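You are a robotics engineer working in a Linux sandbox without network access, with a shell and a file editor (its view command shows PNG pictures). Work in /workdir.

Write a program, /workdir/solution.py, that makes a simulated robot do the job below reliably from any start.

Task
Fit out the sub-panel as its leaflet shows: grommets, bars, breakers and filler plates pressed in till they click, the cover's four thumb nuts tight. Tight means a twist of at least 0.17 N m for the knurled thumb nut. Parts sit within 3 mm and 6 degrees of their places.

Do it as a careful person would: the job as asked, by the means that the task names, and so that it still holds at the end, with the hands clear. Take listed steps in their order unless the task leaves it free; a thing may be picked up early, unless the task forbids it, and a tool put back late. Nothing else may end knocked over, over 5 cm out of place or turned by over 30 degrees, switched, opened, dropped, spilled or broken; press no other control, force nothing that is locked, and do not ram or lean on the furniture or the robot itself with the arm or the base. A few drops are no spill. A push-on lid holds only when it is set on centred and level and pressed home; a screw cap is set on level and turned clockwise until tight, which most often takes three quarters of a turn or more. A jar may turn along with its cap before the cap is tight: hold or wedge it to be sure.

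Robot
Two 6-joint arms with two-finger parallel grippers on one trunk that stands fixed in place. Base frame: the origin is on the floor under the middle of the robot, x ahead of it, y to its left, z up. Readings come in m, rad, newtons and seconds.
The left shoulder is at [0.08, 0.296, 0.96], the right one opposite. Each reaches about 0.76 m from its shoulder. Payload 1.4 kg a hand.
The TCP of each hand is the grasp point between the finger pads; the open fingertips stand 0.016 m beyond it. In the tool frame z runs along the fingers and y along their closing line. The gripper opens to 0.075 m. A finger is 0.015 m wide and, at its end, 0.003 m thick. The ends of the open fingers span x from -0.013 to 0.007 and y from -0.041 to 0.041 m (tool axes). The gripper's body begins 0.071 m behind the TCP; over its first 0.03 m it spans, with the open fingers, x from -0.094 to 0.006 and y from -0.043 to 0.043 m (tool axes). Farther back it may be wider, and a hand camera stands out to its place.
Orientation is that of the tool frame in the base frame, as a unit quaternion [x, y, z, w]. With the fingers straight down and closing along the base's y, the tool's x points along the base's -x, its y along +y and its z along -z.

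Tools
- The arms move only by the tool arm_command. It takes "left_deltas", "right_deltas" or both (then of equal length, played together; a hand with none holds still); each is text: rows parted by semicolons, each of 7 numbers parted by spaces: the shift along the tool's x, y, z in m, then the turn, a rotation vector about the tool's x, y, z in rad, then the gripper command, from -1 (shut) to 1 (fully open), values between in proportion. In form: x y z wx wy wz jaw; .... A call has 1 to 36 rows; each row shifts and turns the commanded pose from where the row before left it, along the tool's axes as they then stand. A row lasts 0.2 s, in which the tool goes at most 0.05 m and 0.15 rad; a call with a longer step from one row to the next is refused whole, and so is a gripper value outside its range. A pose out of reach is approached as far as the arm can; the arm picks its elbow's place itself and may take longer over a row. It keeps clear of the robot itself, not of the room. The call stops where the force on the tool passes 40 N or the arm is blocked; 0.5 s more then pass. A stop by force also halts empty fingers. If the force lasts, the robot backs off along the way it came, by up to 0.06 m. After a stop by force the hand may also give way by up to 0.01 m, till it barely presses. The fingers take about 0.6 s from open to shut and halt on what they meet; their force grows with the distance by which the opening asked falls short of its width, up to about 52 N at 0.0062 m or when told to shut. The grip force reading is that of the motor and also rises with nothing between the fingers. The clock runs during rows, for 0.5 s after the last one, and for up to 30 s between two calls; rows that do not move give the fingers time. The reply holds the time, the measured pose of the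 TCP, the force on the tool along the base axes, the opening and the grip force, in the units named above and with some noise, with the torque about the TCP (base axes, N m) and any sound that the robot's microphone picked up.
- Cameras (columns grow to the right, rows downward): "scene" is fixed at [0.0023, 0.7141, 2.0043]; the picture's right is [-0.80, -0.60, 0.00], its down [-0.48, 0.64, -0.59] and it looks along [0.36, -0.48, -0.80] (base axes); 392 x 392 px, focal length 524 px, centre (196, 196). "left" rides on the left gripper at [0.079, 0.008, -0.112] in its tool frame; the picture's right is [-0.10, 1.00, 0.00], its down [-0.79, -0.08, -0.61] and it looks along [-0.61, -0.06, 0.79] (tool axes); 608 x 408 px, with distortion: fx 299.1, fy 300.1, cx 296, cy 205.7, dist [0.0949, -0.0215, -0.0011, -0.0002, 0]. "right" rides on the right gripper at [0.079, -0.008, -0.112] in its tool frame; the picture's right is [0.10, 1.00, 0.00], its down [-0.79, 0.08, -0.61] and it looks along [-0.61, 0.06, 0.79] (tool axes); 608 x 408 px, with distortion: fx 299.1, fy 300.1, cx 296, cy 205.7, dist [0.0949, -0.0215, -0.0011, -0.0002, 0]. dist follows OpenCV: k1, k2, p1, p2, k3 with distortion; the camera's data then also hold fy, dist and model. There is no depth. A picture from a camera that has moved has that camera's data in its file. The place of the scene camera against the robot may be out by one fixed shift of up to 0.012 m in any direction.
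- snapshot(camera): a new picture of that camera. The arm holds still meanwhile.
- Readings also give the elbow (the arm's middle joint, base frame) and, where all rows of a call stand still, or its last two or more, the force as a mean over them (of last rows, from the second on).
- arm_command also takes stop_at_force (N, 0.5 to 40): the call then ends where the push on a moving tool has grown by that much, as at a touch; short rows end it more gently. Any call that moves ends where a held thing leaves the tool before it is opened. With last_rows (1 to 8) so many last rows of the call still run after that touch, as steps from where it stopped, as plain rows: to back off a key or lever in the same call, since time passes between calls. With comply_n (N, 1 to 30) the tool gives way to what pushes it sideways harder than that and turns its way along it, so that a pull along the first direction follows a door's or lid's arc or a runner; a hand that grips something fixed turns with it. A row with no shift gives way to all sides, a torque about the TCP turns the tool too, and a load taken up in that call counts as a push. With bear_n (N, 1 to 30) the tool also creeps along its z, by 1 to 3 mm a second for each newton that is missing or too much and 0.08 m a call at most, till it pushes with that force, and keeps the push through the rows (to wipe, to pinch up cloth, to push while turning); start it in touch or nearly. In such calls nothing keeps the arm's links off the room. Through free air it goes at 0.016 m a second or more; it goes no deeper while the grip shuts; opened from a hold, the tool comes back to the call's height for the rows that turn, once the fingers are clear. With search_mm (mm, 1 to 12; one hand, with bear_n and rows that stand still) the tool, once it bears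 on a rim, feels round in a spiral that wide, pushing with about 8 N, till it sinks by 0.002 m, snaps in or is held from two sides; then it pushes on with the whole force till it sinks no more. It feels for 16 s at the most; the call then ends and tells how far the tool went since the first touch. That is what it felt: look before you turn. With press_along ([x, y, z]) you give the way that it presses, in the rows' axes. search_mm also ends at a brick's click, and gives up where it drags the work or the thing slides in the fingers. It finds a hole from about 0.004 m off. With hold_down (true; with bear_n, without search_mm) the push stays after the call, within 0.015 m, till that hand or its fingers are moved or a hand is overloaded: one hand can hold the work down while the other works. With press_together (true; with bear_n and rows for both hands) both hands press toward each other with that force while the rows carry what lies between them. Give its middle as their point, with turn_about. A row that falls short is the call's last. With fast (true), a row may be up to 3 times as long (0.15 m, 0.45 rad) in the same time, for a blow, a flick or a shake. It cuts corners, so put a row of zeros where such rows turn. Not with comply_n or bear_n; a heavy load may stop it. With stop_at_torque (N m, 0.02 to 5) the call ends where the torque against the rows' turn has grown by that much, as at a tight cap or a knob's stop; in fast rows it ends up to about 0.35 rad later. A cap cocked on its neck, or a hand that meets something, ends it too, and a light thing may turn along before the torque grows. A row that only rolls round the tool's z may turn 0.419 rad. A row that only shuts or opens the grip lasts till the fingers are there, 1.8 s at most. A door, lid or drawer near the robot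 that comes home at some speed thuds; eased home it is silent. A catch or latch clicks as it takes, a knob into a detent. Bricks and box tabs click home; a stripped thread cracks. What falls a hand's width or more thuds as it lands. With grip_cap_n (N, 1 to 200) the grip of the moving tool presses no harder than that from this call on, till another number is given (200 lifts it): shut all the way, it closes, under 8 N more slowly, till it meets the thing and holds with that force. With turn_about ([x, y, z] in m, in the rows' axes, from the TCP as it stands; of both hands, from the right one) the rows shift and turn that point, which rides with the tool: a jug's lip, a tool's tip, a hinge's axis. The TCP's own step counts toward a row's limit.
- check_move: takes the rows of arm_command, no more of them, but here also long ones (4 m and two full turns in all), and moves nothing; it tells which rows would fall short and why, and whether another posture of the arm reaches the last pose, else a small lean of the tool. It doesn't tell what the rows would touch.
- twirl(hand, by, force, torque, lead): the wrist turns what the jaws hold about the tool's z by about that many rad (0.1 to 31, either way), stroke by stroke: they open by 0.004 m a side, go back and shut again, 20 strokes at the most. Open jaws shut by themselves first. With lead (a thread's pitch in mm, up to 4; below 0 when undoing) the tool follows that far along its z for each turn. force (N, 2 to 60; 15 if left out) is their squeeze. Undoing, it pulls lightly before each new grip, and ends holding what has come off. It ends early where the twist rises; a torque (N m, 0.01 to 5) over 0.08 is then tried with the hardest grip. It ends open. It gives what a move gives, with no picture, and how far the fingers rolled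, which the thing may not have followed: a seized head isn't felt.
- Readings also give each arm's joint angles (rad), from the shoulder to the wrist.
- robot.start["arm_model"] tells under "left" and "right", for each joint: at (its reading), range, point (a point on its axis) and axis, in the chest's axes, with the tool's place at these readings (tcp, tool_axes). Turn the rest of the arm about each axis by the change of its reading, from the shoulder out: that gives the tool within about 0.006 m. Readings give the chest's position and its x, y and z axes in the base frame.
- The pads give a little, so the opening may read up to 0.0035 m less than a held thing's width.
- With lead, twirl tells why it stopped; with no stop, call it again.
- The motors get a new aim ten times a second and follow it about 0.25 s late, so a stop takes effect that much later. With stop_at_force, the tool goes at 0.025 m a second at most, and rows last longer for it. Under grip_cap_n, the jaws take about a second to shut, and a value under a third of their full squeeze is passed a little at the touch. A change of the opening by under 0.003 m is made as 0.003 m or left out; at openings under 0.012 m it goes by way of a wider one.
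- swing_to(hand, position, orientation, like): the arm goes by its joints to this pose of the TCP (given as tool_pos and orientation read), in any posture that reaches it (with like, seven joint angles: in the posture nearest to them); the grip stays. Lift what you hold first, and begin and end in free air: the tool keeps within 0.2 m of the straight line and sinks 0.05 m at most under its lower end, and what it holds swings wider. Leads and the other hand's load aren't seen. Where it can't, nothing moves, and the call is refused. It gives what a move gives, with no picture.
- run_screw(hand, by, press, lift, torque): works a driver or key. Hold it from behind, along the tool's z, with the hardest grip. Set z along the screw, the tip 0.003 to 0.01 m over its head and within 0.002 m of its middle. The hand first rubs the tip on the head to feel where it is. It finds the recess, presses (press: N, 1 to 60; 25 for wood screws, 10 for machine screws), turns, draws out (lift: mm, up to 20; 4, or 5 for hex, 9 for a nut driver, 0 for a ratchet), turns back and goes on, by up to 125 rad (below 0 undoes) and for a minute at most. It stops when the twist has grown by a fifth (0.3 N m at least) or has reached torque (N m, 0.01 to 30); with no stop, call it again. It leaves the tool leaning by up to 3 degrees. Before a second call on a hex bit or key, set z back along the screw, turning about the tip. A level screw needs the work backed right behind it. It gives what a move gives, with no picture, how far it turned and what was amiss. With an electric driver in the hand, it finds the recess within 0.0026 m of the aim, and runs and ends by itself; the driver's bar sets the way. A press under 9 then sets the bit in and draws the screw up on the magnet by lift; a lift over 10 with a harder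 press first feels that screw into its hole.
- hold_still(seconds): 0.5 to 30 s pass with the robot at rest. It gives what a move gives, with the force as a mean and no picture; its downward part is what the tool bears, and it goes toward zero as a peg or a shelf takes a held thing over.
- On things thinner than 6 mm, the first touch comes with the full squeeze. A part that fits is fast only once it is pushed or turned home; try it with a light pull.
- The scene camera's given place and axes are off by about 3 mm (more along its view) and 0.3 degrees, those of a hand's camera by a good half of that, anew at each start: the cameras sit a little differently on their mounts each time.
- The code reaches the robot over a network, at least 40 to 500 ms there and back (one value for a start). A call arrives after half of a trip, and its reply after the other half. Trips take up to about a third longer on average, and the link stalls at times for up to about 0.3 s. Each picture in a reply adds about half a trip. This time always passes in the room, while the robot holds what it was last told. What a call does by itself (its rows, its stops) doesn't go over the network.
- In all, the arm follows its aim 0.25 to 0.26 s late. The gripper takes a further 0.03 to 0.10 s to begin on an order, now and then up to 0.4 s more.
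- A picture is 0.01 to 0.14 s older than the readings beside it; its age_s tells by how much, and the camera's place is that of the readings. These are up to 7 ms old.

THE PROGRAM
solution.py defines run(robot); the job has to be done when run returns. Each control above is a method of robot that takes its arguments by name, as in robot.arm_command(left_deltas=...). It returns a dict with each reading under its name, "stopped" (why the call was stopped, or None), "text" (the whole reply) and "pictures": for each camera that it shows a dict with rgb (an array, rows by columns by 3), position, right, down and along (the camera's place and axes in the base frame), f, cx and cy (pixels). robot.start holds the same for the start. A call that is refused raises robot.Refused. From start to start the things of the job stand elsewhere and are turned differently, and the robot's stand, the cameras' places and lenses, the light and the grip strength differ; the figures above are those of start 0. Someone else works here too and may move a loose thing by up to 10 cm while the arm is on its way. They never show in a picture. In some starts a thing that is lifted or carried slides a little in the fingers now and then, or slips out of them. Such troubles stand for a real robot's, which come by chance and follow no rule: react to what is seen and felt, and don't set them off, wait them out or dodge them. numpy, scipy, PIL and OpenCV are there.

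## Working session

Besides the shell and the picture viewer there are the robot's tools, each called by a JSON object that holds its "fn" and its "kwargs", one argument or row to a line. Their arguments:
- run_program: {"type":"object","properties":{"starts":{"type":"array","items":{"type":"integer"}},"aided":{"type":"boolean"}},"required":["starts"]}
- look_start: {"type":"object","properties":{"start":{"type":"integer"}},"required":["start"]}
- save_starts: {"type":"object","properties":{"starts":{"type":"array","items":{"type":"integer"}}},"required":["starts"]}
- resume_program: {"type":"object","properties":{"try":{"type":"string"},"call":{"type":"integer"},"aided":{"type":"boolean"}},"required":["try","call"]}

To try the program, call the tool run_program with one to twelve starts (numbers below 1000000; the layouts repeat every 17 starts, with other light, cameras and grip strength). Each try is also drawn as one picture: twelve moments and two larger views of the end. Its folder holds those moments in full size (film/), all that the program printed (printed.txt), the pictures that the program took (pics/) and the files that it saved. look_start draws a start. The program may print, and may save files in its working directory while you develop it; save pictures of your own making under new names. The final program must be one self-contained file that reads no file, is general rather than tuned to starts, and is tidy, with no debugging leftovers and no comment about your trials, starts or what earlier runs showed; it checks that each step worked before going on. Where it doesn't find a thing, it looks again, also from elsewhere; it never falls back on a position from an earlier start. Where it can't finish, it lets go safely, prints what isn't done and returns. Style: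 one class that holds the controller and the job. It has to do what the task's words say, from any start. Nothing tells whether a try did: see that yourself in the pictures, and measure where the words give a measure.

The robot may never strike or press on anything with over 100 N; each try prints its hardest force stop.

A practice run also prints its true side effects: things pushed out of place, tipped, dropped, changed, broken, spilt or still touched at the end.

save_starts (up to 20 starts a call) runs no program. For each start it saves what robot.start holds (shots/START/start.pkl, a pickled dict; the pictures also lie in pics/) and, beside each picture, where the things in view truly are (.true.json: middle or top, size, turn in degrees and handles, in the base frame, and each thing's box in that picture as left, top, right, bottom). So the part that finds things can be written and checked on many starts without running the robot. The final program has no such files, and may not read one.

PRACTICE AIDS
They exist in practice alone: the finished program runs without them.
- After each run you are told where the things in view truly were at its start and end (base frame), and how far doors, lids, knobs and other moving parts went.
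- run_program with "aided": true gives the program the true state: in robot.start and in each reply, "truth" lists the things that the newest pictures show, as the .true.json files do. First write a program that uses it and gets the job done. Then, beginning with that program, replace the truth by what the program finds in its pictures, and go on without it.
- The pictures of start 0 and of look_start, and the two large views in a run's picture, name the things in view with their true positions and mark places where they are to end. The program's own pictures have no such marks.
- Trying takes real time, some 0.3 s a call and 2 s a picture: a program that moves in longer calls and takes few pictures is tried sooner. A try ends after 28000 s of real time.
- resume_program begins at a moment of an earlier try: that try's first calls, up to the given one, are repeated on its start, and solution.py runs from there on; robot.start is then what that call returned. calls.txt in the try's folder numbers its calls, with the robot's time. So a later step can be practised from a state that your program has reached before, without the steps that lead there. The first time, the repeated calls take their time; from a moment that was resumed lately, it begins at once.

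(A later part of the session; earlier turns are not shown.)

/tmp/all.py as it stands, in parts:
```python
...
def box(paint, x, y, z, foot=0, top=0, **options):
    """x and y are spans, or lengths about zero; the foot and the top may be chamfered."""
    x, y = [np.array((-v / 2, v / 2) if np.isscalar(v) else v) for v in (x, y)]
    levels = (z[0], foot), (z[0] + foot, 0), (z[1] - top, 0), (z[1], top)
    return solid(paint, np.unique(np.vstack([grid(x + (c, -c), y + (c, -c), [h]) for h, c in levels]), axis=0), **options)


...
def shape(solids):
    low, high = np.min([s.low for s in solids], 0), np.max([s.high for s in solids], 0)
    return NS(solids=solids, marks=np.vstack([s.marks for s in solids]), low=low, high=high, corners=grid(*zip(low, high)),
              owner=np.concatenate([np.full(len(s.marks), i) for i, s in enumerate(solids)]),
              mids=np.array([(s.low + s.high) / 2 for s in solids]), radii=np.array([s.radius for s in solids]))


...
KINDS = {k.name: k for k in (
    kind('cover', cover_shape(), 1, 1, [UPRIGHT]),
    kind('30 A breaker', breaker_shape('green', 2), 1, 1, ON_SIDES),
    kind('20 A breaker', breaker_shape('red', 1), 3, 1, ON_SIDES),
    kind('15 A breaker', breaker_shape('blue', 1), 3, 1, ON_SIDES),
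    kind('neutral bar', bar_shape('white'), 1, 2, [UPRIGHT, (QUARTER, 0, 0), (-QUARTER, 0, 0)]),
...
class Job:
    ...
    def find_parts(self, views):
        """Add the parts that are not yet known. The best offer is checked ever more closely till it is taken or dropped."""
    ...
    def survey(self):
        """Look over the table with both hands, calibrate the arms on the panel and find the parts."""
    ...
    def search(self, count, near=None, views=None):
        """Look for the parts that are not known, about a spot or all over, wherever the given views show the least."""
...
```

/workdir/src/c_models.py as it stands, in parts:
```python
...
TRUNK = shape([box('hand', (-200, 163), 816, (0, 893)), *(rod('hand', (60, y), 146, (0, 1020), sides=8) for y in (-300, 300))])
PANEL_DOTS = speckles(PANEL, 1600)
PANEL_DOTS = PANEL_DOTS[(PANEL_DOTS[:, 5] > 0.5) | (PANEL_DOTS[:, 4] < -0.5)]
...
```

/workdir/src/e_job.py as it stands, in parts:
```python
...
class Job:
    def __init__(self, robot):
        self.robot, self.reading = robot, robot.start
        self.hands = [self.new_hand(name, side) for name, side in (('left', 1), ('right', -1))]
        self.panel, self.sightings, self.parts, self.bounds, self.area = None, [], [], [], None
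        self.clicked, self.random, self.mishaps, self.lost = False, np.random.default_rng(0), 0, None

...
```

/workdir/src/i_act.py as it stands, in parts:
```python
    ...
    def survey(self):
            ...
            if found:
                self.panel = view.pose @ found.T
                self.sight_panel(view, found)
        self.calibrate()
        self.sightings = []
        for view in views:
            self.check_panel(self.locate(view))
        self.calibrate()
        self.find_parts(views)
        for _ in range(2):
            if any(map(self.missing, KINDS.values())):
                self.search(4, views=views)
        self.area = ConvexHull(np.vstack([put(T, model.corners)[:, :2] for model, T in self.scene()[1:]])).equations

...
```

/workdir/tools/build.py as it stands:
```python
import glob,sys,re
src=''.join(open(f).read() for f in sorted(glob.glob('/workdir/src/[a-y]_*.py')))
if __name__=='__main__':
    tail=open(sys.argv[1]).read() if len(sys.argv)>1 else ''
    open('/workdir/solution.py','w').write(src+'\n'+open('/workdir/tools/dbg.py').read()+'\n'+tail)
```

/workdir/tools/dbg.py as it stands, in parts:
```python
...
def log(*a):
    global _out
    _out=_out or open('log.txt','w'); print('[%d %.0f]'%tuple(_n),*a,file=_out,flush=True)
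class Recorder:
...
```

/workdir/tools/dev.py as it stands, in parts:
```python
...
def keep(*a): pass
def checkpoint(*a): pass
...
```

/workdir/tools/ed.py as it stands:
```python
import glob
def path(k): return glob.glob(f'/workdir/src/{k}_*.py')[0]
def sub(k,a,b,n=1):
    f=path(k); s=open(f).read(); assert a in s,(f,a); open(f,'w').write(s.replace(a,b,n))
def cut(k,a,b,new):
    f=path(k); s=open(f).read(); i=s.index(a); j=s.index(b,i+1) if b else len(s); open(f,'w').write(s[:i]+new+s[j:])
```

View /tmp/m.png

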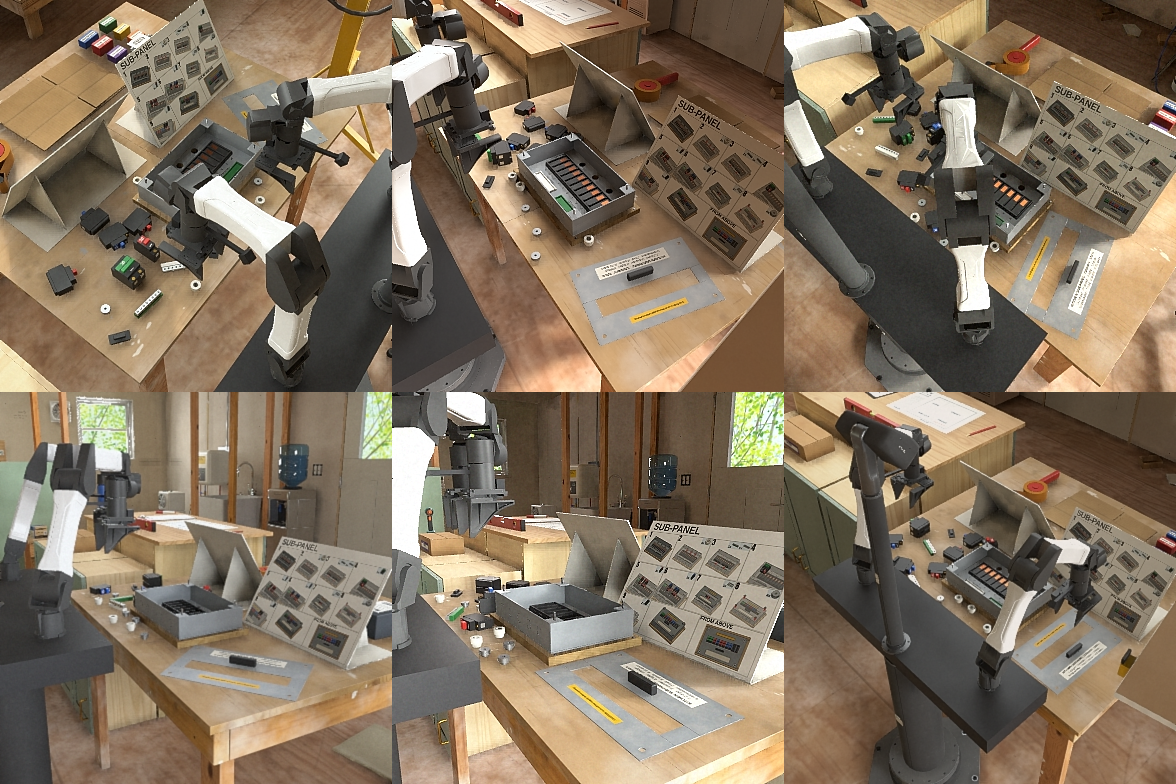

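```bash
cd /workdir/tools; python3 - <<'E'
from ed import *
cut('i',"        self.find_parts(views)\n        for _ in range(2):","        self.area =","""        for view in views: keep(self, view, 'survey')  #dbg
        self.bounds = [(BACKDROP, self.panel), (CLUTTER, self.panel)]
        self.search(6, views=views)
        self.bounds.pop()
        for _ in range(2):
            if any(map(self.missing, KINDS.values())):
                self.search(4, views=views)
""")
sub('c',"PANEL_DOTS = speckles","BACKDROP = shape([box('board', 1200, (205, 500), (-20, 300), edges=False)])\nCLUTTER = shape([box('board', 1200, (-250, 205), (-20, 60), edges=False)])\nPANEL_DOTS = speckles")
E
cat > /tmp/sv.py <<'E'
def run(robot):
    J=Job(Recorder(robot)); t=_time.process_time(); J.survey(); checkpoint(J,'end'); log('cpu',_time.process_time()-t)
E
cd ..; python3 tools/build.py /tmp/sv.py; python3 -c "import solution"
```

```text
(no output)
```

{"fn": "run_program", "kwargs": {
  "starts": [17,18,19,20,21,22,23,24,25,26,27,28],
  "aided": true
}}

```text
start 17: the program ran to its end; ended at 154 s after 57 calls; force stops 0; side effects: none; picture: runs/034_start17/film.png
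truly, at the start (base frame, m): panel cover middle [0.537, -0.443, 0.751], turned -25.0 degrees; cable grommet middle [0.372, 0.213, 0.75], turned 136.0 degrees; cable grommet middle [0.385, -0.12, 0.75], turned 62.0 degrees; neutral bar middle [0.448, 0.192, 0.748], turned -132.0 degrees; ground bar middle [0.44, 0.325, 0.751], turned -96.0 degrees; twenty amp breaker middle [0.617, 0.151, 0.752], turned 1.0 degrees; fifteen amp breaker middle [0.733, 0.222, 0.752], turned 177.0 degrees; fifteen amp breaker middle [0.639, 0.229, 0.752], turned -16.0 degrees; twenty amp breaker middle [0.664, 0.404, 0.752], turned 66.0 degrees; fifteen amp breaker middle [0.499, 0.117, 0.777], turned -83.0 degrees; twenty amp breaker middle [0.54, 0.21, 0.777], turned -90.0 degrees; thirty amp breaker middle [0.532, 0.294, 0.777], turned -89.0 degrees; knurled thumb nut middle [0.429, -0.179, 0.747], turned 51.0 degrees; knurled thumb nut middle [0.413, 0.03, 0.747], turned -26.0 degrees; knurled thumb nut middle [0.432, -0.018, 0.747], turned 163.0 degrees; knurled thumb nut middle [0.517, 0.403, 0.747], turned 35.0 degrees
truly, at the end (base frame, m): panel cover middle [0.537, -0.443, 0.751], turned -25.0 degrees; cable grommet middle [0.719, 0.041, 0.75], turned -68.0 degrees; cable grommet middle [0.372, 0.213, 0.75], turned 136.0 degrees; cable grommet middle [0.385, -0.12, 0.75], turned 62.0 degrees; neutral bar middle [0.448, 0.192, 0.748], turned -132.0 degrees; ground bar middle [0.44, 0.325, 0.751], turned -96.0 degrees; twenty amp breaker middle [0.617, 0.151, 0.752], turned 1.0 degrees; fifteen amp breaker middle [0.733, 0.222, 0.752], turned 177.0 degrees; fifteen amp breaker middle [0.639, 0.229, 0.752], turned -16.0 degrees; twenty amp breaker middle [0.664, 0.404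, 0.752], turned 66.0 degrees; fifteen amp breaker middle [0.499, 0.117, 0.777], turned -83.0 degrees; twenty amp breaker middle [0.54, 0.21, 0.777], turned -90.0 degrees; thirty amp breaker middle [0.532, 0.294, 0.777], turned -89.0 degrees; knurled thumb nut middle [0.429, -0.179, 0.747], turned 51.0 degrees; knurled thumb nut middle [0.413, 0.03, 0.747], turned -26.0 degrees; knurled thumb nut middle [0.432, -0.018, 0.747], turned 163.0 degrees

start 18: the program ran to its end; ended at 72 s after 38 calls; force stops 0; side effects: none; picture: runs/034_start18/film.png
truly, at the start (base frame, m): panel cover middle [0.541, -0.464, 0.751], turned 168.0 degrees; cable grommet middle [0.438, 0.075, 0.75], turned -162.0 degrees; cable grommet middle [0.497, -0.276, 0.75], turned -122.0 degrees; cable grommet middle [0.438, 0.021, 0.75], turned 97.0 degrees; neutral bar middle [0.416, 0.396, 0.748], turned 175.0 degrees; ground bar middle [0.423, 0.309, 0.748], turned -90.0 degrees; twenty amp breaker middle [0.705, 0.142, 0.752], turned -139.0 degrees; fifteen amp breaker middle [0.672, 0.217, 0.752], turned -64.0 degrees; fifteen amp breaker middle [0.529, 0.233, 0.752], turned 28.0 degrees; twenty amp breaker middle [0.66, 0.413, 0.752], turned 117.0 degrees; fifteen amp breaker middle [0.562, 0.139, 0.752], turned 119.0 degrees; twenty amp breaker middle [0.632, 0.309, 0.752], turned -89.0 degrees; thirty amp breaker middle [0.446, 0.193, 0.766], turned -14.0 degrees; knurled thumb nut middle [0.409, -0.071, 0.747], turned 126.0 degrees; knurled thumb nut middle [0.394, -0.171, 0.747], turned -132.0 degrees; knurled thumb nut middle [0.352, -0.242, 0.747], turned -113.0 degrees
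truly, at the end (base frame, m): panel cover middle [0.541, -0.464, 0.751], turned 168.0 degrees; cable grommet middle [0.438, 0.075, 0.75], turned -162.0 degrees; cable grommet middle [0.497, -0.276, 0.75], turned -122.0 degrees; cable grommet middle [0.438, 0.021, 0.75], turned 97.0 degrees; neutral bar middle [0.416, 0.396, 0.748], turned 175.0 degrees; ground bar middle [0.423, 0.309, 0.748], turned -90.0 degrees; twenty amp breaker middle [0.705, 0.142, 0.752], turned -139.0 degrees; fifteen amp breaker middle [0.672, 0.217, 0.752], turned -64.0 degrees; fifteen amp breaker middle [0.529, 0.233, 0.752], turned 28.0 degrees; twenty amp breaker middle [0.66, 0.413, 0.752], turned 117.0 degrees; fifteen amp breaker middle [0.562, 0.139, 0.752], turned 119.0 degrees; twenty amp breaker middle [0.632, 0.309, 0.752], turned -89.0 degrees; thirty amp breaker middle [0.446, 0.193, 0.766], turned -14.0 degrees; knurled thumb nut middle [0.409, -0.071, 0.747], turned 126.0 degrees; knurled thumb nut middle [0.394, -0.171, 0.747], turned -132.0 degrees; knurled thumb nut middle [0.352, -0.242, 0.747], turned -113.0 degrees

start 19: the program ran to its end; ended at 73 s after 38 calls; force stops 0; side effects: none; picture: runs/034_start19/film.png
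truly, at the start (base frame, m): panel cover middle [0.442, -0.499, 0.751], turned -1.0 degrees; cable grommet middle [0.292, 0.105, 0.75], turned 69.0 degrees; cable grommet middle [0.306, 0.001, 0.75], turned -5.0 degrees; cable grommet middle [0.323, -0.123, 0.75], turned -52.0 degrees; neutral bar middle [0.345, 0.133, 0.748], turned -93.0 degrees; ground bar middle [0.392, 0.204, 0.748], turned 89.0 degrees; twenty amp breaker middle [0.549, 0.107, 0.777], turned -85.0 degrees; fifteen amp breaker middle [0.552, 0.16, 0.777], turned -90.0 degrees; fifteen amp breaker middle [0.541, 0.247, 0.752], turned 180.0 degrees; twenty amp breaker middle [0.607, 0.357, 0.752], turned 12.0 degrees; fifteen amp breaker middle [0.413, 0.087, 0.777], turned -55.0 degrees; twenty amp breaker middle [0.443, 0.217, 0.752], turned -13.0 degrees; thirty amp breaker middle [0.313, 0.249, 0.766], turned -19.0 degrees; knurled thumb nut middle [0.307, -0.308, 0.747], turned -167.0 degrees; knurled thumb nut middle [0.324, -0.068, 0.747], turned 82.0 degrees; knurled thumb nut middle [0.588, -0.331, 0.747], turned -12.0 degrees
truly, at the end (base frame, m): panel cover middle [0.442, -0.499, 0.751], turned -1.0 degrees; cable grommet middle [0.292, 0.105, 0.75], turned 69.0 degrees; cable grommet middle [0.306, 0.001, 0.75], turned -5.0 degrees; cable grommet middle [0.323, -0.123, 0.75], turned -52.0 degrees; neutral bar middle [0.345, 0.133, 0.748], turned -93.0 degrees; ground bar middle [0.392, 0.204, 0.748], turned 89.0 degrees; twenty amp breaker middle [0.549, 0.107, 0.777], turned -85.0 degrees; fifteen amp breaker middle [0.552, 0.16, 0.777], turned -90.0 degrees; fifteen amp breaker middle [0.541, 0.247, 0.752], turned 180.0 degrees; twenty amp breaker middle [0.607, 0.357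, 0.752], turned 12.0 degrees; fifteen amp breaker middle [0.413, 0.087, 0.777], turned -55.0 degrees; twenty amp breaker middle [0.443, 0.217, 0.752], turned -13.0 degrees; thirty amp breaker middle [0.313, 0.249, 0.766], turned -19.0 degrees; knurled thumb nut middle [0.307, -0.308, 0.747], turned -167.0 degrees; knurled thumb nut middle [0.324, -0.068, 0.747], turned 82.0 degrees; knurled thumb nut middle [0.588, -0.331, 0.747], turned -12.0 degrees

start 20: the program ran to its end; ended at 138 s after 58 calls; force stops 0; side effects: none; picture: runs/034_start20/film.png
truly, at the start (base frame, m): panel cover middle [0.525, -0.555, 0.751], turned -89.0 degrees; cable grommet middle [0.258, -0.146, 0.75], turned -67.0 degrees; cable grommet middle [0.307, -0.413, 0.75], turned -76.0 degrees; cable grommet middle [0.32, -0.252, 0.75], turned 82.0 degrees; neutral bar middle [0.309, 0.313, 0.748], turned -71.0 degrees; ground bar middle [0.398, 0.297, 0.748], turned 92.0 degrees; twenty amp breaker middle [0.609, -0.037, 0.777], turned -175.0 degrees; fifteen amp breaker middle [0.554, 0.11, 0.752], turned -136.0 degrees; fifteen amp breaker middle [0.364, 0.216, 0.752], turned 123.0 degrees; twenty amp breaker middle [0.587, 0.232, 0.752], turned 14.0 degrees; fifteen amp breaker middle [0.427, 0.108, 0.752], turned -12.0 degrees; twenty amp breaker middle [0.483, 0.323, 0.752], turned 90.0 degrees; thirty amp breaker middle [0.462, 0.237, 0.766], turned 49.0 degrees; knurled thumb nut middle [0.316, -0.106, 0.747], turned -117.0 degrees; knurled thumb nut middle [0.373, -0.531, 0.747], turned 87.0 degrees; knurled thumb nut middle [0.32, -0.481, 0.747], turned 33.0 degrees
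truly, at the end (base frame, m): panel cover middle [0.525, -0.555, 0.751], turned -89.0 degrees; cable grommet middle [0.307, -0.413, 0.75], turned -76.0 degrees; neutral bar middle [0.309, 0.313, 0.748], turned -71.0 degrees; ground bar middle [0.398, 0.297, 0.748], turned 92.0 degrees; twenty amp breaker middle [0.609, -0.037, 0.777], turned -175.0 degrees; fifteen amp breaker middle [0.554, 0.11, 0.752], turned -136.0 degrees; fifteen amp breaker middle [0.364, 0.216, 0.752], turned 123.0 degrees; twenty amp breaker middle [0.587, 0.232, 0.752], turned 14.0 degrees; fifteen amp breaker middle [0.427, 0.108, 0.752], turned -12.0 degrees; twenty amp breaker middle [0.483, 0.323, 0.752], turned 90.0 degrees; thirty amp breaker middle [0.462, 0.237, 0.766], turned 49.0 degrees; knurled thumb nut middle [0.316, -0.106, 0.747], turned -117.0 degrees; knurled thumb nut middle [0.373, -0.531, 0.747], turned 87.0 degrees; knurled thumb nut middle [0.32, -0.481, 0.747], turned 33.0 degrees; knurled thumb nut middle [0.355, 0.167, 0.747], turned 95.0 degrees; filler plate middle [0.325, -0.025, 0.749], turned 159.0 degrees

start 21: the program ran to its end; ended at 75 s after 40 calls; force stops 0; side effects: none; picture: runs/034_start21/film.png
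truly, at the start (base frame, m): panel cover middle [0.492, -0.384, 0.751], turned -172.0 degrees; cable grommet middle [0.465, 0.358, 0.75], turned 116.0 degrees; cable grommet middle [0.376, -0.19, 0.75], turned -99.0 degrees; cable grommet middle [0.316, 0.028, 0.75], turned -155.0 degrees; neutral bar middle [0.432, 0.191, 0.748], turned 52.0 degrees; ground bar middle [0.321, 0.428, 0.748], turned 50.0 degrees; twenty amp breaker middle [0.606, 0.179, 0.777], turned -105.0 degrees; fifteen amp breaker middle [0.634, 0.282, 0.752], turned -112.0 degrees; fifteen amp breaker middle [0.591, 0.448, 0.752], turned -93.0 degrees; twenty amp breaker middle [0.605, 0.374, 0.777], turned -101.0 degrees; fifteen amp breaker middle [0.531, 0.197, 0.752], turned -83.0 degrees; twenty amp breaker middle [0.49, 0.26, 0.777], turned -90.0 degrees; thirty amp breaker middle [0.478, 0.467, 0.766], turned -86.0 degrees; knurled thumb nut middle [0.37, -0.14, 0.747], turned 73.0 degrees; knurled thumb nut middle [0.33, -0.046, 0.747], turned -106.0 degrees; knurled thumb nut middle [0.316, -0.138, 0.747], turned 151.0 degrees
truly, at the end (base frame, m): panel cover middle [0.492, -0.384, 0.751], turned -172.0 degrees; cable grommet middle [0.376, -0.19, 0.75], turned -99.0 degrees; cable grommet middle [0.316, 0.028, 0.75], turned -155.0 degrees; neutral bar middle [0.432, 0.191, 0.748], turned 52.0 degrees; ground bar middle [0.321, 0.428, 0.748], turned 50.0 degrees; twenty amp breaker middle [0.606, 0.179, 0.777], turned -105.0 degrees; fifteen amp breaker middle [0.634, 0.282, 0.752], turned -112.0 degrees; fifteen amp breaker middle [0.591, 0.448, 0.752], turned -93.0 degrees; twenty amp breaker middle [0.605, 0.374, 0.777], turned -101.0 degrees; fifteen amp breaker middle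 [0.531, 0.197, 0.752], turned -83.0 degrees; twenty amp breaker middle [0.49, 0.26, 0.777], turned -90.0 degrees; thirty amp breaker middle [0.478, 0.467, 0.766], turned -86.0 degrees; knurled thumb nut middle [0.37, -0.14, 0.747], turned 73.0 degrees; knurled thumb nut middle [0.33, -0.046, 0.747], turned -106.0 degrees; knurled thumb nut middle [0.316, -0.138, 0.747], turned 151.0 degrees; knurled thumb nut middle [0.386, -0.037, 0.747], turned -101.0 degrees

start 22: the program ran to its end; ended at 58 s after 38 calls; force stops 0; side effects: none; picture: runs/034_start22/film.png
truly, at the start (base frame, m): panel cover middle [0.477, -0.501, 0.751], turned -178.0 degrees; cable grommet middle [0.386, -0.194, 0.75], turned 140.0 degrees; cable grommet middle [0.296, 0.294, 0.75], turned 104.0 degrees; cable grommet middle [0.335, -0.263, 0.75], turned 128.0 degrees; neutral bar middle [0.348, 0.212, 0.748], turned 171.0 degrees; ground bar middle [0.588, 0.311, 0.748], turned -99.0 degrees; twenty amp breaker middle [0.65, 0.232, 0.752], turned 61.0 degrees; fifteen amp breaker middle [0.657, 0.317, 0.752], turned 136.0 degrees; fifteen amp breaker middle [0.424, 0.158, 0.752], turned -116.0 degrees; twenty amp breaker middle [0.378, 0.344, 0.752], turned 119.0 degrees; fifteen amp breaker middle [0.513, 0.095, 0.752], turned 89.0 degrees; twenty amp breaker middle [0.561, 0.17, 0.752], turned -135.0 degrees; thirty amp breaker middle [0.504, 0.268, 0.766], turned 66.0 degrees; knurled thumb nut middle [0.349, -0.089, 0.747], turned -118.0 degrees; knurled thumb nut middle [0.307, -0.019, 0.747], turned 178.0 degrees; knurled thumb nut middle [0.424, -0.325, 0.747], turned 159.0 degrees
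truly, at the end (base frame, m): panel cover middle [0.477, -0.501, 0.751], turned -178.0 degrees; cable grommet middle [0.386, -0.194, 0.75], turned 140.0 degrees; cable grommet middle [0.296, 0.294, 0.75], turned 104.0 degrees; cable grommet middle [0.335, -0.263, 0.75], turned 128.0 degrees; neutral bar middle [0.348, 0.212, 0.748], turned 171.0 degrees; ground bar middle [0.588, 0.311, 0.748], turned -99.0 degrees; twenty amp breaker middle [0.65, 0.232, 0.752], turned 61.0 degrees; fifteen amp breaker middle [0.657, 0.317, 0.752], turned 136.0 degrees; fifteen amp breaker middle [0.424, 0.158, 0.752], turned -116.0 degrees; twenty amp breaker middle [0.378, 0.344, 0.752], turned 119.0 degrees; fifteen amp breaker middle [0.513, 0.095, 0.752], turned 89.0 degrees; twenty amp breaker middle [0.561, 0.17, 0.752], turned -135.0 degrees; thirty amp breaker middle [0.504, 0.268, 0.766], turned 66.0 degrees; knurled thumb nut middle [0.349, -0.089, 0.747], turned -118.0 degrees; knurled thumb nut middle [0.307, -0.019, 0.747], turned 178.0 degrees; knurled thumb nut middle [0.471, -0.322, 0.747], turned -103.0 degrees

start 23: the program did not end by itself; ended at 59 s after 38 calls; force stops 0; side effects: none; picture: runs/034_start23/film.png
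truly, at the start (base frame, m): panel cover middle [0.368, -0.357, 0.751], turned 13.0 degrees; cable grommet middle [0.32, 0.493, 0.75], turned 137.0 degrees; cable grommet middle [0.289, -0.171, 0.75], turned 81.0 degrees; cable grommet middle [0.204, 0.077, 0.75], turned -67.0 degrees; neutral bar middle [0.323, 0.344, 0.748], turned 103.0 degrees; ground bar middle [0.422, 0.469, 0.748], turned 134.0 degrees; twenty amp breaker middle [0.507, 0.194, 0.777], turned -121.0 degrees; fifteen amp breaker middle [0.482, 0.257, 0.777], turned -95.0 degrees; fifteen amp breaker middle [0.528, 0.34, 0.752], turned -112.0 degrees; twenty amp breaker middle [0.529, 0.443, 0.752], turned -160.0 degrees; fifteen amp breaker middle [0.242, 0.015, 0.752], turned 56.0 degrees; twenty amp breaker middle [0.285, 0.192, 0.752], turned 32.0 degrees; thirty amp breaker middle [0.408, 0.349, 0.766], turned 82.0 degrees; knurled thumb nut middle [0.287, -0.036, 0.747], turned 99.0 degrees; knurled thumb nut middle [0.209, -0.148, 0.747], turned 167.0 degrees; knurled thumb nut middle [0.202, -0.048, 0.747], turned -14.0 degrees
truly, at the end (base frame, m): panel cover middle [0.368, -0.357, 0.751], turned 13.0 degrees; cable grommet middle [0.32, 0.493, 0.75], turned 137.0 degrees; cable grommet middle [0.289, -0.171, 0.75], turned 81.0 degrees; cable grommet middle [0.204, 0.077, 0.75], turned -67.0 degrees; neutral bar middle [0.323, 0.344, 0.748], turned 103.0 degrees; ground bar middle [0.422, 0.469, 0.748], turned 134.0 degrees; twenty amp breaker middle [0.507, 0.194, 0.777], turned -121.0 degrees; fifteen amp breaker middle [0.482, 0.257, 0.777], turned -95.0 degrees; fifteen amp breaker middle [0.528, 0.34, 0.752], turned -112.0 degrees; twenty amp breaker middle [0.529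, 0.443, 0.752], turned -160.0 degrees; fifteen amp breaker middle [0.242, 0.015, 0.752], turned 56.0 degrees; twenty amp breaker middle [0.285, 0.192, 0.752], turned 32.0 degrees; thirty amp breaker middle [0.408, 0.349, 0.766], turned 82.0 degrees; knurled thumb nut middle [0.287, -0.036, 0.747], turned 99.0 degrees; knurled thumb nut middle [0.209, -0.148, 0.747], turned 167.0 degrees; knurled thumb nut middle [0.202, -0.048, 0.747], turned -14.0 degrees

start 24: the program ran to its end; ended at 137 s after 58 calls; force stops 0; side effects: none; picture: runs/034_start24/film.png
truly, at the start (base frame, m): panel cover middle [0.474, -0.455, 0.751], turned 128.0 degrees; cable grommet middle [0.342, 0.259, 0.75], turned -112.0 degrees; cable grommet middle [0.345, -0.056, 0.75], turned -122.0 degrees; cable grommet middle [0.321, 0.039, 0.75], turned 33.0 degrees; neutral bar middle [0.384, 0.175, 0.751], turned -77.0 degrees; ground bar middle [0.427, 0.254, 0.748], turned 180.0 degrees; twenty amp breaker middle [0.634, 0.135, 0.752], turned 103.0 degrees; fifteen amp breaker middle [0.63, 0.214, 0.752], turned 108.0 degrees; fifteen amp breaker middle [0.401, 0.404, 0.752], turned 107.0 degrees; twenty amp breaker middle [0.668, 0.048, 0.777], turned 168.0 degrees; fifteen amp breaker middle [0.47, 0.141, 0.777], turned -100.0 degrees; twenty amp breaker middle [0.524, 0.221, 0.752], turned 1.0 degrees; thirty amp breaker middle [0.613, 0.383, 0.766], turned 177.0 degrees; knurled thumb nut middle [0.379, 0.083, 0.747], turned -164.0 degrees; knurled thumb nut middle [0.383, 0.002, 0.747], turned -105.0 degrees; knurled thumb nut middle [0.352, -0.143, 0.747], turned 125.0 degrees
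truly, at the end (base frame, m): panel cover middle [0.474, -0.455, 0.751], turned 128.0 degrees; cable grommet middle [0.342, 0.259, 0.75], turned -112.0 degrees; cable grommet middle [0.345, -0.056, 0.75], turned -122.0 degrees; cable grommet middle [0.321, 0.039, 0.75], turned 33.0 degrees; neutral bar middle [0.384, 0.175, 0.751], turned -77.0 degrees; ground bar middle [0.427, 0.254, 0.748], turned 180.0 degrees; twenty amp breaker middle [0.634, 0.135, 0.752], turned 103.0 degrees; fifteen amp breaker middle [0.63, 0.214, 0.752], turned 108.0 degrees; fifteen amp breaker middle [0.401, 0.404, 0.752], turned 107.0 degrees; twenty amp breaker middle [0.668, 0.048, 0.777], turned 168.0 degrees; fifteen amp breaker middle [0.47, 0.141, 0.777], turned -100.0 degrees; twenty amp breaker middle [0.524, 0.221, 0.752], turned 1.0 degrees; thirty amp breaker middle [0.613, 0.383, 0.766], turned 177.0 degrees; knurled thumb nut middle [0.379, 0.083, 0.747], turned -164.0 degrees; knurled thumb nut middle [0.383, 0.002, 0.747], turned -105.0 degrees; knurled thumb nut middle [0.352, -0.143, 0.747], turned 125.0 degrees

start 25: the program ran to its end; ended at 142 s after 61 calls; force stops 0; side effects: none; picture: runs/034_start25/film.png
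truly, at the start (base frame, m): panel cover middle [0.425, -0.414, 0.751], turned 172.0 degrees; cable grommet middle [0.394, 0.187, 0.75], turned -28.0 degrees; cable grommet middle [0.273, 0.123, 0.75], turned -82.0 degrees; cable grommet middle [0.353, -0.231, 0.75], turned 169.0 degrees; neutral bar middle [0.339, 0.216, 0.751], turned -76.0 degrees; ground bar middle [0.598, 0.467, 0.748], turned 138.0 degrees; twenty amp breaker middle [0.454, 0.376, 0.752], turned 87.0 degrees; fifteen amp breaker middle [0.601, 0.233, 0.752], turned -102.0 degrees; fifteen amp breaker middle [0.575, 0.352, 0.752], turned 169.0 degrees; twenty amp breaker middle [0.416, 0.456, 0.777], turned 63.0 degrees; fifteen amp breaker middle [0.477, 0.178, 0.777], turned -84.0 degrees; twenty amp breaker middle [0.313, 0.433, 0.752], turned -12.0 degrees; thirty amp breaker middle [0.454, 0.274, 0.766], turned -38.0 degrees; knurled thumb nut middle [0.293, 0.062, 0.747], turned -58.0 degrees; knurled thumb nut middle [0.321, -0.096, 0.747], turned -54.0 degrees; knurled thumb nut middle [0.291, -0.025, 0.747], turned 90.0 degrees
truly, at the end (base frame, m): panel cover middle [0.425, -0.414, 0.751], turned 172.0 degrees; cable grommet middle [0.394, 0.187, 0.75], turned -28.0 degrees; cable grommet middle [0.273, 0.123, 0.75], turned -82.0 degrees; cable grommet middle [0.353, -0.231, 0.75], turned 169.0 degrees; neutral bar middle [0.339, 0.216, 0.751], turned -76.0 degrees; ground bar middle [0.598, 0.467, 0.748], turned 138.0 degrees; twenty amp breaker middle [0.454, 0.376, 0.752], turned 87.0 degrees; fifteen amp breaker middle [0.601, 0.233, 0.752], turned -102.0 degrees; fifteen amp breaker middle [0.575, 0.352, 0.752], turned 169.0 degrees; twenty amp breaker middle [0.416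, 0.456, 0.777], turned 63.0 degrees; fifteen amp breaker middle [0.477, 0.178, 0.777], turned -84.0 degrees; twenty amp breaker middle [0.313, 0.433, 0.752], turned -12.0 degrees; thirty amp breaker middle [0.454, 0.274, 0.766], turned -38.0 degrees; knurled thumb nut middle [0.293, 0.062, 0.747], turned -58.0 degrees; knurled thumb nut middle [0.321, -0.096, 0.747], turned -54.0 degrees; knurled thumb nut middle [0.291, -0.025, 0.747], turned 90.0 degrees

start 26: the program ran to its end; ended at 72 s after 38 calls; force stops 0; side effects: none; picture: runs/034_start26/film.png
truly, at the start (base frame, m): panel cover middle [0.501, -0.384, 0.751], turned 179.0 degrees; cable grommet middle [0.429, 0.198, 0.75], turned 14.0 degrees; cable grommet middle [0.536, 0.26, 0.75], turned -88.0 degrees; neutral bar middle [0.353, 0.172, 0.748], turned -96.0 degrees; ground bar middle [0.445, 0.465, 0.748], turned -89.0 degrees; twenty amp breaker middle [0.654, 0.197, 0.752], turned -111.0 degrees; fifteen amp breaker middle [0.648, 0.308, 0.752], turned -165.0 degrees; fifteen amp breaker middle [0.601, 0.459, 0.752], turned -46.0 degrees; twenty amp breaker middle [0.353, 0.467, 0.752], turned -110.0 degrees; fifteen amp breaker middle [0.512, 0.206, 0.777], turned -75.0 degrees; twenty amp breaker middle [0.519, 0.404, 0.777], turned 2.0 degrees; thirty amp breaker middle [0.436, 0.342, 0.766], turned -14.0 degrees; knurled thumb nut middle [0.407, 0.257, 0.747], turned -94.0 degrees; knurled thumb nut middle [0.377, 0.016, 0.747], turned 103.0 degrees; knurled thumb nut middle [0.302, -0.196, 0.747], turned 156.0 degrees; knurled thumb nut middle [0.347, 0.084, 0.747], turned -129.0 degrees
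truly, at the end (base frame, m): panel cover middle [0.501, -0.384, 0.751], turned 179.0 degrees; cable grommet middle [0.429, 0.198, 0.75], turned 14.0 degrees; cable grommet middle [0.536, 0.26, 0.75], turned -88.0 degrees; neutral bar middle [0.353, 0.172, 0.748], turned -96.0 degrees; ground bar middle [0.445, 0.465, 0.748], turned -89.0 degrees; twenty amp breaker middle [0.654, 0.197, 0.752], turned -111.0 degrees; fifteen amp breaker middle [0.648, 0.308, 0.752], turned -165.0 degrees; fifteen amp breaker middle [0.601, 0.459, 0.752], turned -46.0 degrees; twenty amp breaker middle [0.353, 0.467, 0.752], turned -110.0 degrees; fifteen amp breaker middle [0.512, 0.206, 0.777], turned -75.0 degrees; twenty amp breaker middle [0.519, 0.404, 0.777], turned 2.0 degrees; thirty amp breaker middle [0.436, 0.342, 0.766], turned -14.0 degrees; knurled thumb nut middle [0.377, 0.016, 0.747], turned 103.0 degrees; knurled thumb nut middle [0.302, -0.196, 0.747], turned 156.0 degrees; knurled thumb nut middle [0.347, 0.084, 0.747], turned -129.0 degrees; filler plate middle [0.304, 0.144, 0.749], turned 1.0 degrees

start 27: the program ran to its end; ended at 63 s after 37 calls; force stops 0; side effects: none; picture: runs/034_start27/film.png
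truly, at the start (base frame, m): panel cover middle [0.44, -0.435, 0.751], turned -10.0 degrees; cable grommet middle [0.327, -0.215, 0.75], turned 85.0 degrees; cable grommet middle [0.33, 0.137, 0.75], turned 3.0 degrees; cable grommet middle [0.393, -0.228, 0.75], turned 175.0 degrees; neutral bar middle [0.315, 0.467, 0.748], turned -55.0 degrees; ground bar middle [0.355, 0.354, 0.751], turned -90.0 degrees; twenty amp breaker middle [0.287, 0.356, 0.752], turned 90.0 degrees; fifteen amp breaker middle [0.435, 0.485, 0.752], turned -67.0 degrees; fifteen amp breaker middle [0.387, 0.189, 0.777], turned -170.0 degrees; twenty amp breaker middle [0.602, 0.391, 0.752], turned -152.0 degrees; fifteen amp breaker middle [0.478, 0.192, 0.752], turned 163.0 degrees; twenty amp breaker middle [0.394, 0.271, 0.752], turned 104.0 degrees; thirty amp breaker middle [0.41, 0.383, 0.766], turned 171.0 degrees; knurled thumb nut middle [0.29, 0.251, 0.747], turned -70.0 degrees; knurled thumb nut middle [0.293, -0.01, 0.747], turned 86.0 degrees; knurled thumb nut middle [0.32, 0.072, 0.747], turned 165.0 degrees
truly, at the end (base frame, m): panel cover middle [0.44, -0.435, 0.751], turned -10.0 degrees; cable grommet middle [0.327, -0.215, 0.75], turned 85.0 degrees; cable grommet middle [0.33, 0.137, 0.75], turned 3.0 degrees; cable grommet middle [0.393, -0.228, 0.75], turned 175.0 degrees; neutral bar middle [0.315, 0.467, 0.748], turned -55.0 degrees; ground bar middle [0.355, 0.354, 0.751], turned -90.0 degrees; twenty amp breaker middle [0.287, 0.356, 0.752], turned 90.0 degrees; fifteen amp breaker middle [0.435, 0.485, 0.752], turned -67.0 degrees; fifteen amp breaker middle [0.387, 0.189, 0.777], turned -170.0 degrees; twenty amp breaker middle [0.602, 0.391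, 0.752], turned -152.0 degrees; fifteen amp breaker middle [0.478, 0.192, 0.752], turned 163.0 degrees; twenty amp breaker middle [0.394, 0.271, 0.752], turned 104.0 degrees; thirty amp breaker middle [0.41, 0.383, 0.766], turned 171.0 degrees; knurled thumb nut middle [0.29, 0.251, 0.747], turned -70.0 degrees; knurled thumb nut middle [0.293, -0.01, 0.747], turned 86.0 degrees; knurled thumb nut middle [0.32, 0.072, 0.747], turned 165.0 degrees

start 28: the program ran to its end; ended at 129 s after 60 calls; force stops 0; side effects: none; picture: runs/034_start28/film.png
truly, at the start (base frame, m): panel cover middle [0.417, -0.332, 0.751], turned 2.0 degrees; cable grommet middle [0.464, 0.303, 0.75], turned 60.0 degrees; cable grommet middle [0.331, -0.03, 0.75], turned 125.0 degrees; cable grommet middle [0.3, 0.039, 0.75], turned -32.0 degrees; neutral bar middle [0.563, 0.516, 0.748], turned -7.0 degrees; ground bar middle [0.31, 0.345, 0.748], turned 138.0 degrees; twenty amp breaker middle [0.579, 0.233, 0.777], turned -95.0 degrees; fifteen amp breaker middle [0.583, 0.297, 0.777], turned -107.0 degrees; fifteen amp breaker middle [0.621, 0.402, 0.777], turned 177.0 degrees; twenty amp breaker middle [0.552, 0.426, 0.777], turned -90.0 degrees; fifteen amp breaker middle [0.447, 0.24, 0.752], turned 18.0 degrees; twenty amp breaker middle [0.458, 0.375, 0.752], turned -76.0 degrees; thirty amp breaker middle [0.391, 0.509, 0.766], turned -37.0 degrees; knurled thumb nut middle [0.369, -0.172, 0.747], turned 69.0 degrees; knurled thumb nut middle [0.318, 0.089, 0.747], turned -163.0 degrees; knurled thumb nut middle [0.355, 0.223, 0.747], turned -150.0 degrees
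truly, at the end (base frame, m): panel cover middle [0.417, -0.332, 0.751], turned 2.0 degrees; cable grommet middle [0.464, 0.303, 0.75], turned 60.0 degrees; cable grommet middle [0.331, -0.03, 0.75], turned 125.0 degrees; cable grommet middle [0.3, 0.039, 0.75], turned -32.0 degrees; neutral bar middle [0.563, 0.516, 0.748], turned -7.0 degrees; ground bar middle [0.31, 0.345, 0.748], turned 138.0 degrees; twenty amp breaker middle [0.579, 0.233, 0.777], turned -95.0 degrees; fifteen amp breaker middle [0.583, 0.297, 0.777], turned -107.0 degrees; fifteen amp breaker middle [0.621, 0.402, 0.777], turned 177.0 degrees; twenty amp breaker middle [0.552, 0.426, 0.777], turned -90.0 degrees; fifteen amp breaker middle [0.447, 0.24, 0.752], turned 18.0 degrees; twenty amp breaker middle [0.458, 0.375, 0.752], turned -76.0 degrees; thirty amp breaker middle [0.391, 0.509, 0.766], turned -37.0 degrees; knurled thumb nut middle [0.28, -0.104, 0.747], turned -116.0 degrees; knurled thumb nut middle [0.369, -0.172, 0.747], turned 69.0 degrees; knurled thumb nut middle [0.318, 0.089, 0.747], turned -163.0 degrees
```

```bash
cd /workdir; for s in $(seq 17 28); do echo -n "$s: found $(grep -c found runs/034_start$s/log.txt) "; grep SEARCH runs/034_start$s/log.txt | tail -n +2 | cut -d' ' -f6- | tr '\n' ' '; tail -1 runs/034_start$s/log.txt; done; cat runs/034_start23/printed.txt | tail -5; dmesg 2>/dev/null | tail -3; ls runs/034_start23
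```

```text
17: found 19 ['20 A breaker', '15 A breaker'] ['20 A breaker', '15 A breaker'] [57 153] cpu 48.843526949
18: found 19 [38 72] cpu 21.350078217
19: found 19 [38 72] cpu 20.968250607
20: found 17 ['thumb nut'] ['thumb nut'] [58 137] cpu 27.881824927
21: found 19 [40 75] cpu 17.797730987
22: found 19 [38 58] cpu 23.241739695
23: found 1 [38 59] found cover [ 0.385 -0.354  0.751] 0.61 518694
24: found 17 ['20 A breaker', 'thumb nut'] ['20 A breaker'] [58 136] cpu 37.367807166
25: found 19 ['20 A breaker', 'neutral bar', 'filler plate'] ['20 A breaker'] [61 141] cpu 38.019540705
26: found 19 [38 72] cpu 20.158558531
27: found 19 [37 63] cpu 22.415283343
28: found 17 ['20 A breaker', 'grommet', 'thumb nut'] ['grommet', 'thumb nut'] [60 129] cpu 35.780918253
calls.txt
film
film.png
log.txt
pics
printed.txt
rec.pkl
solution.py
views.pkl
```

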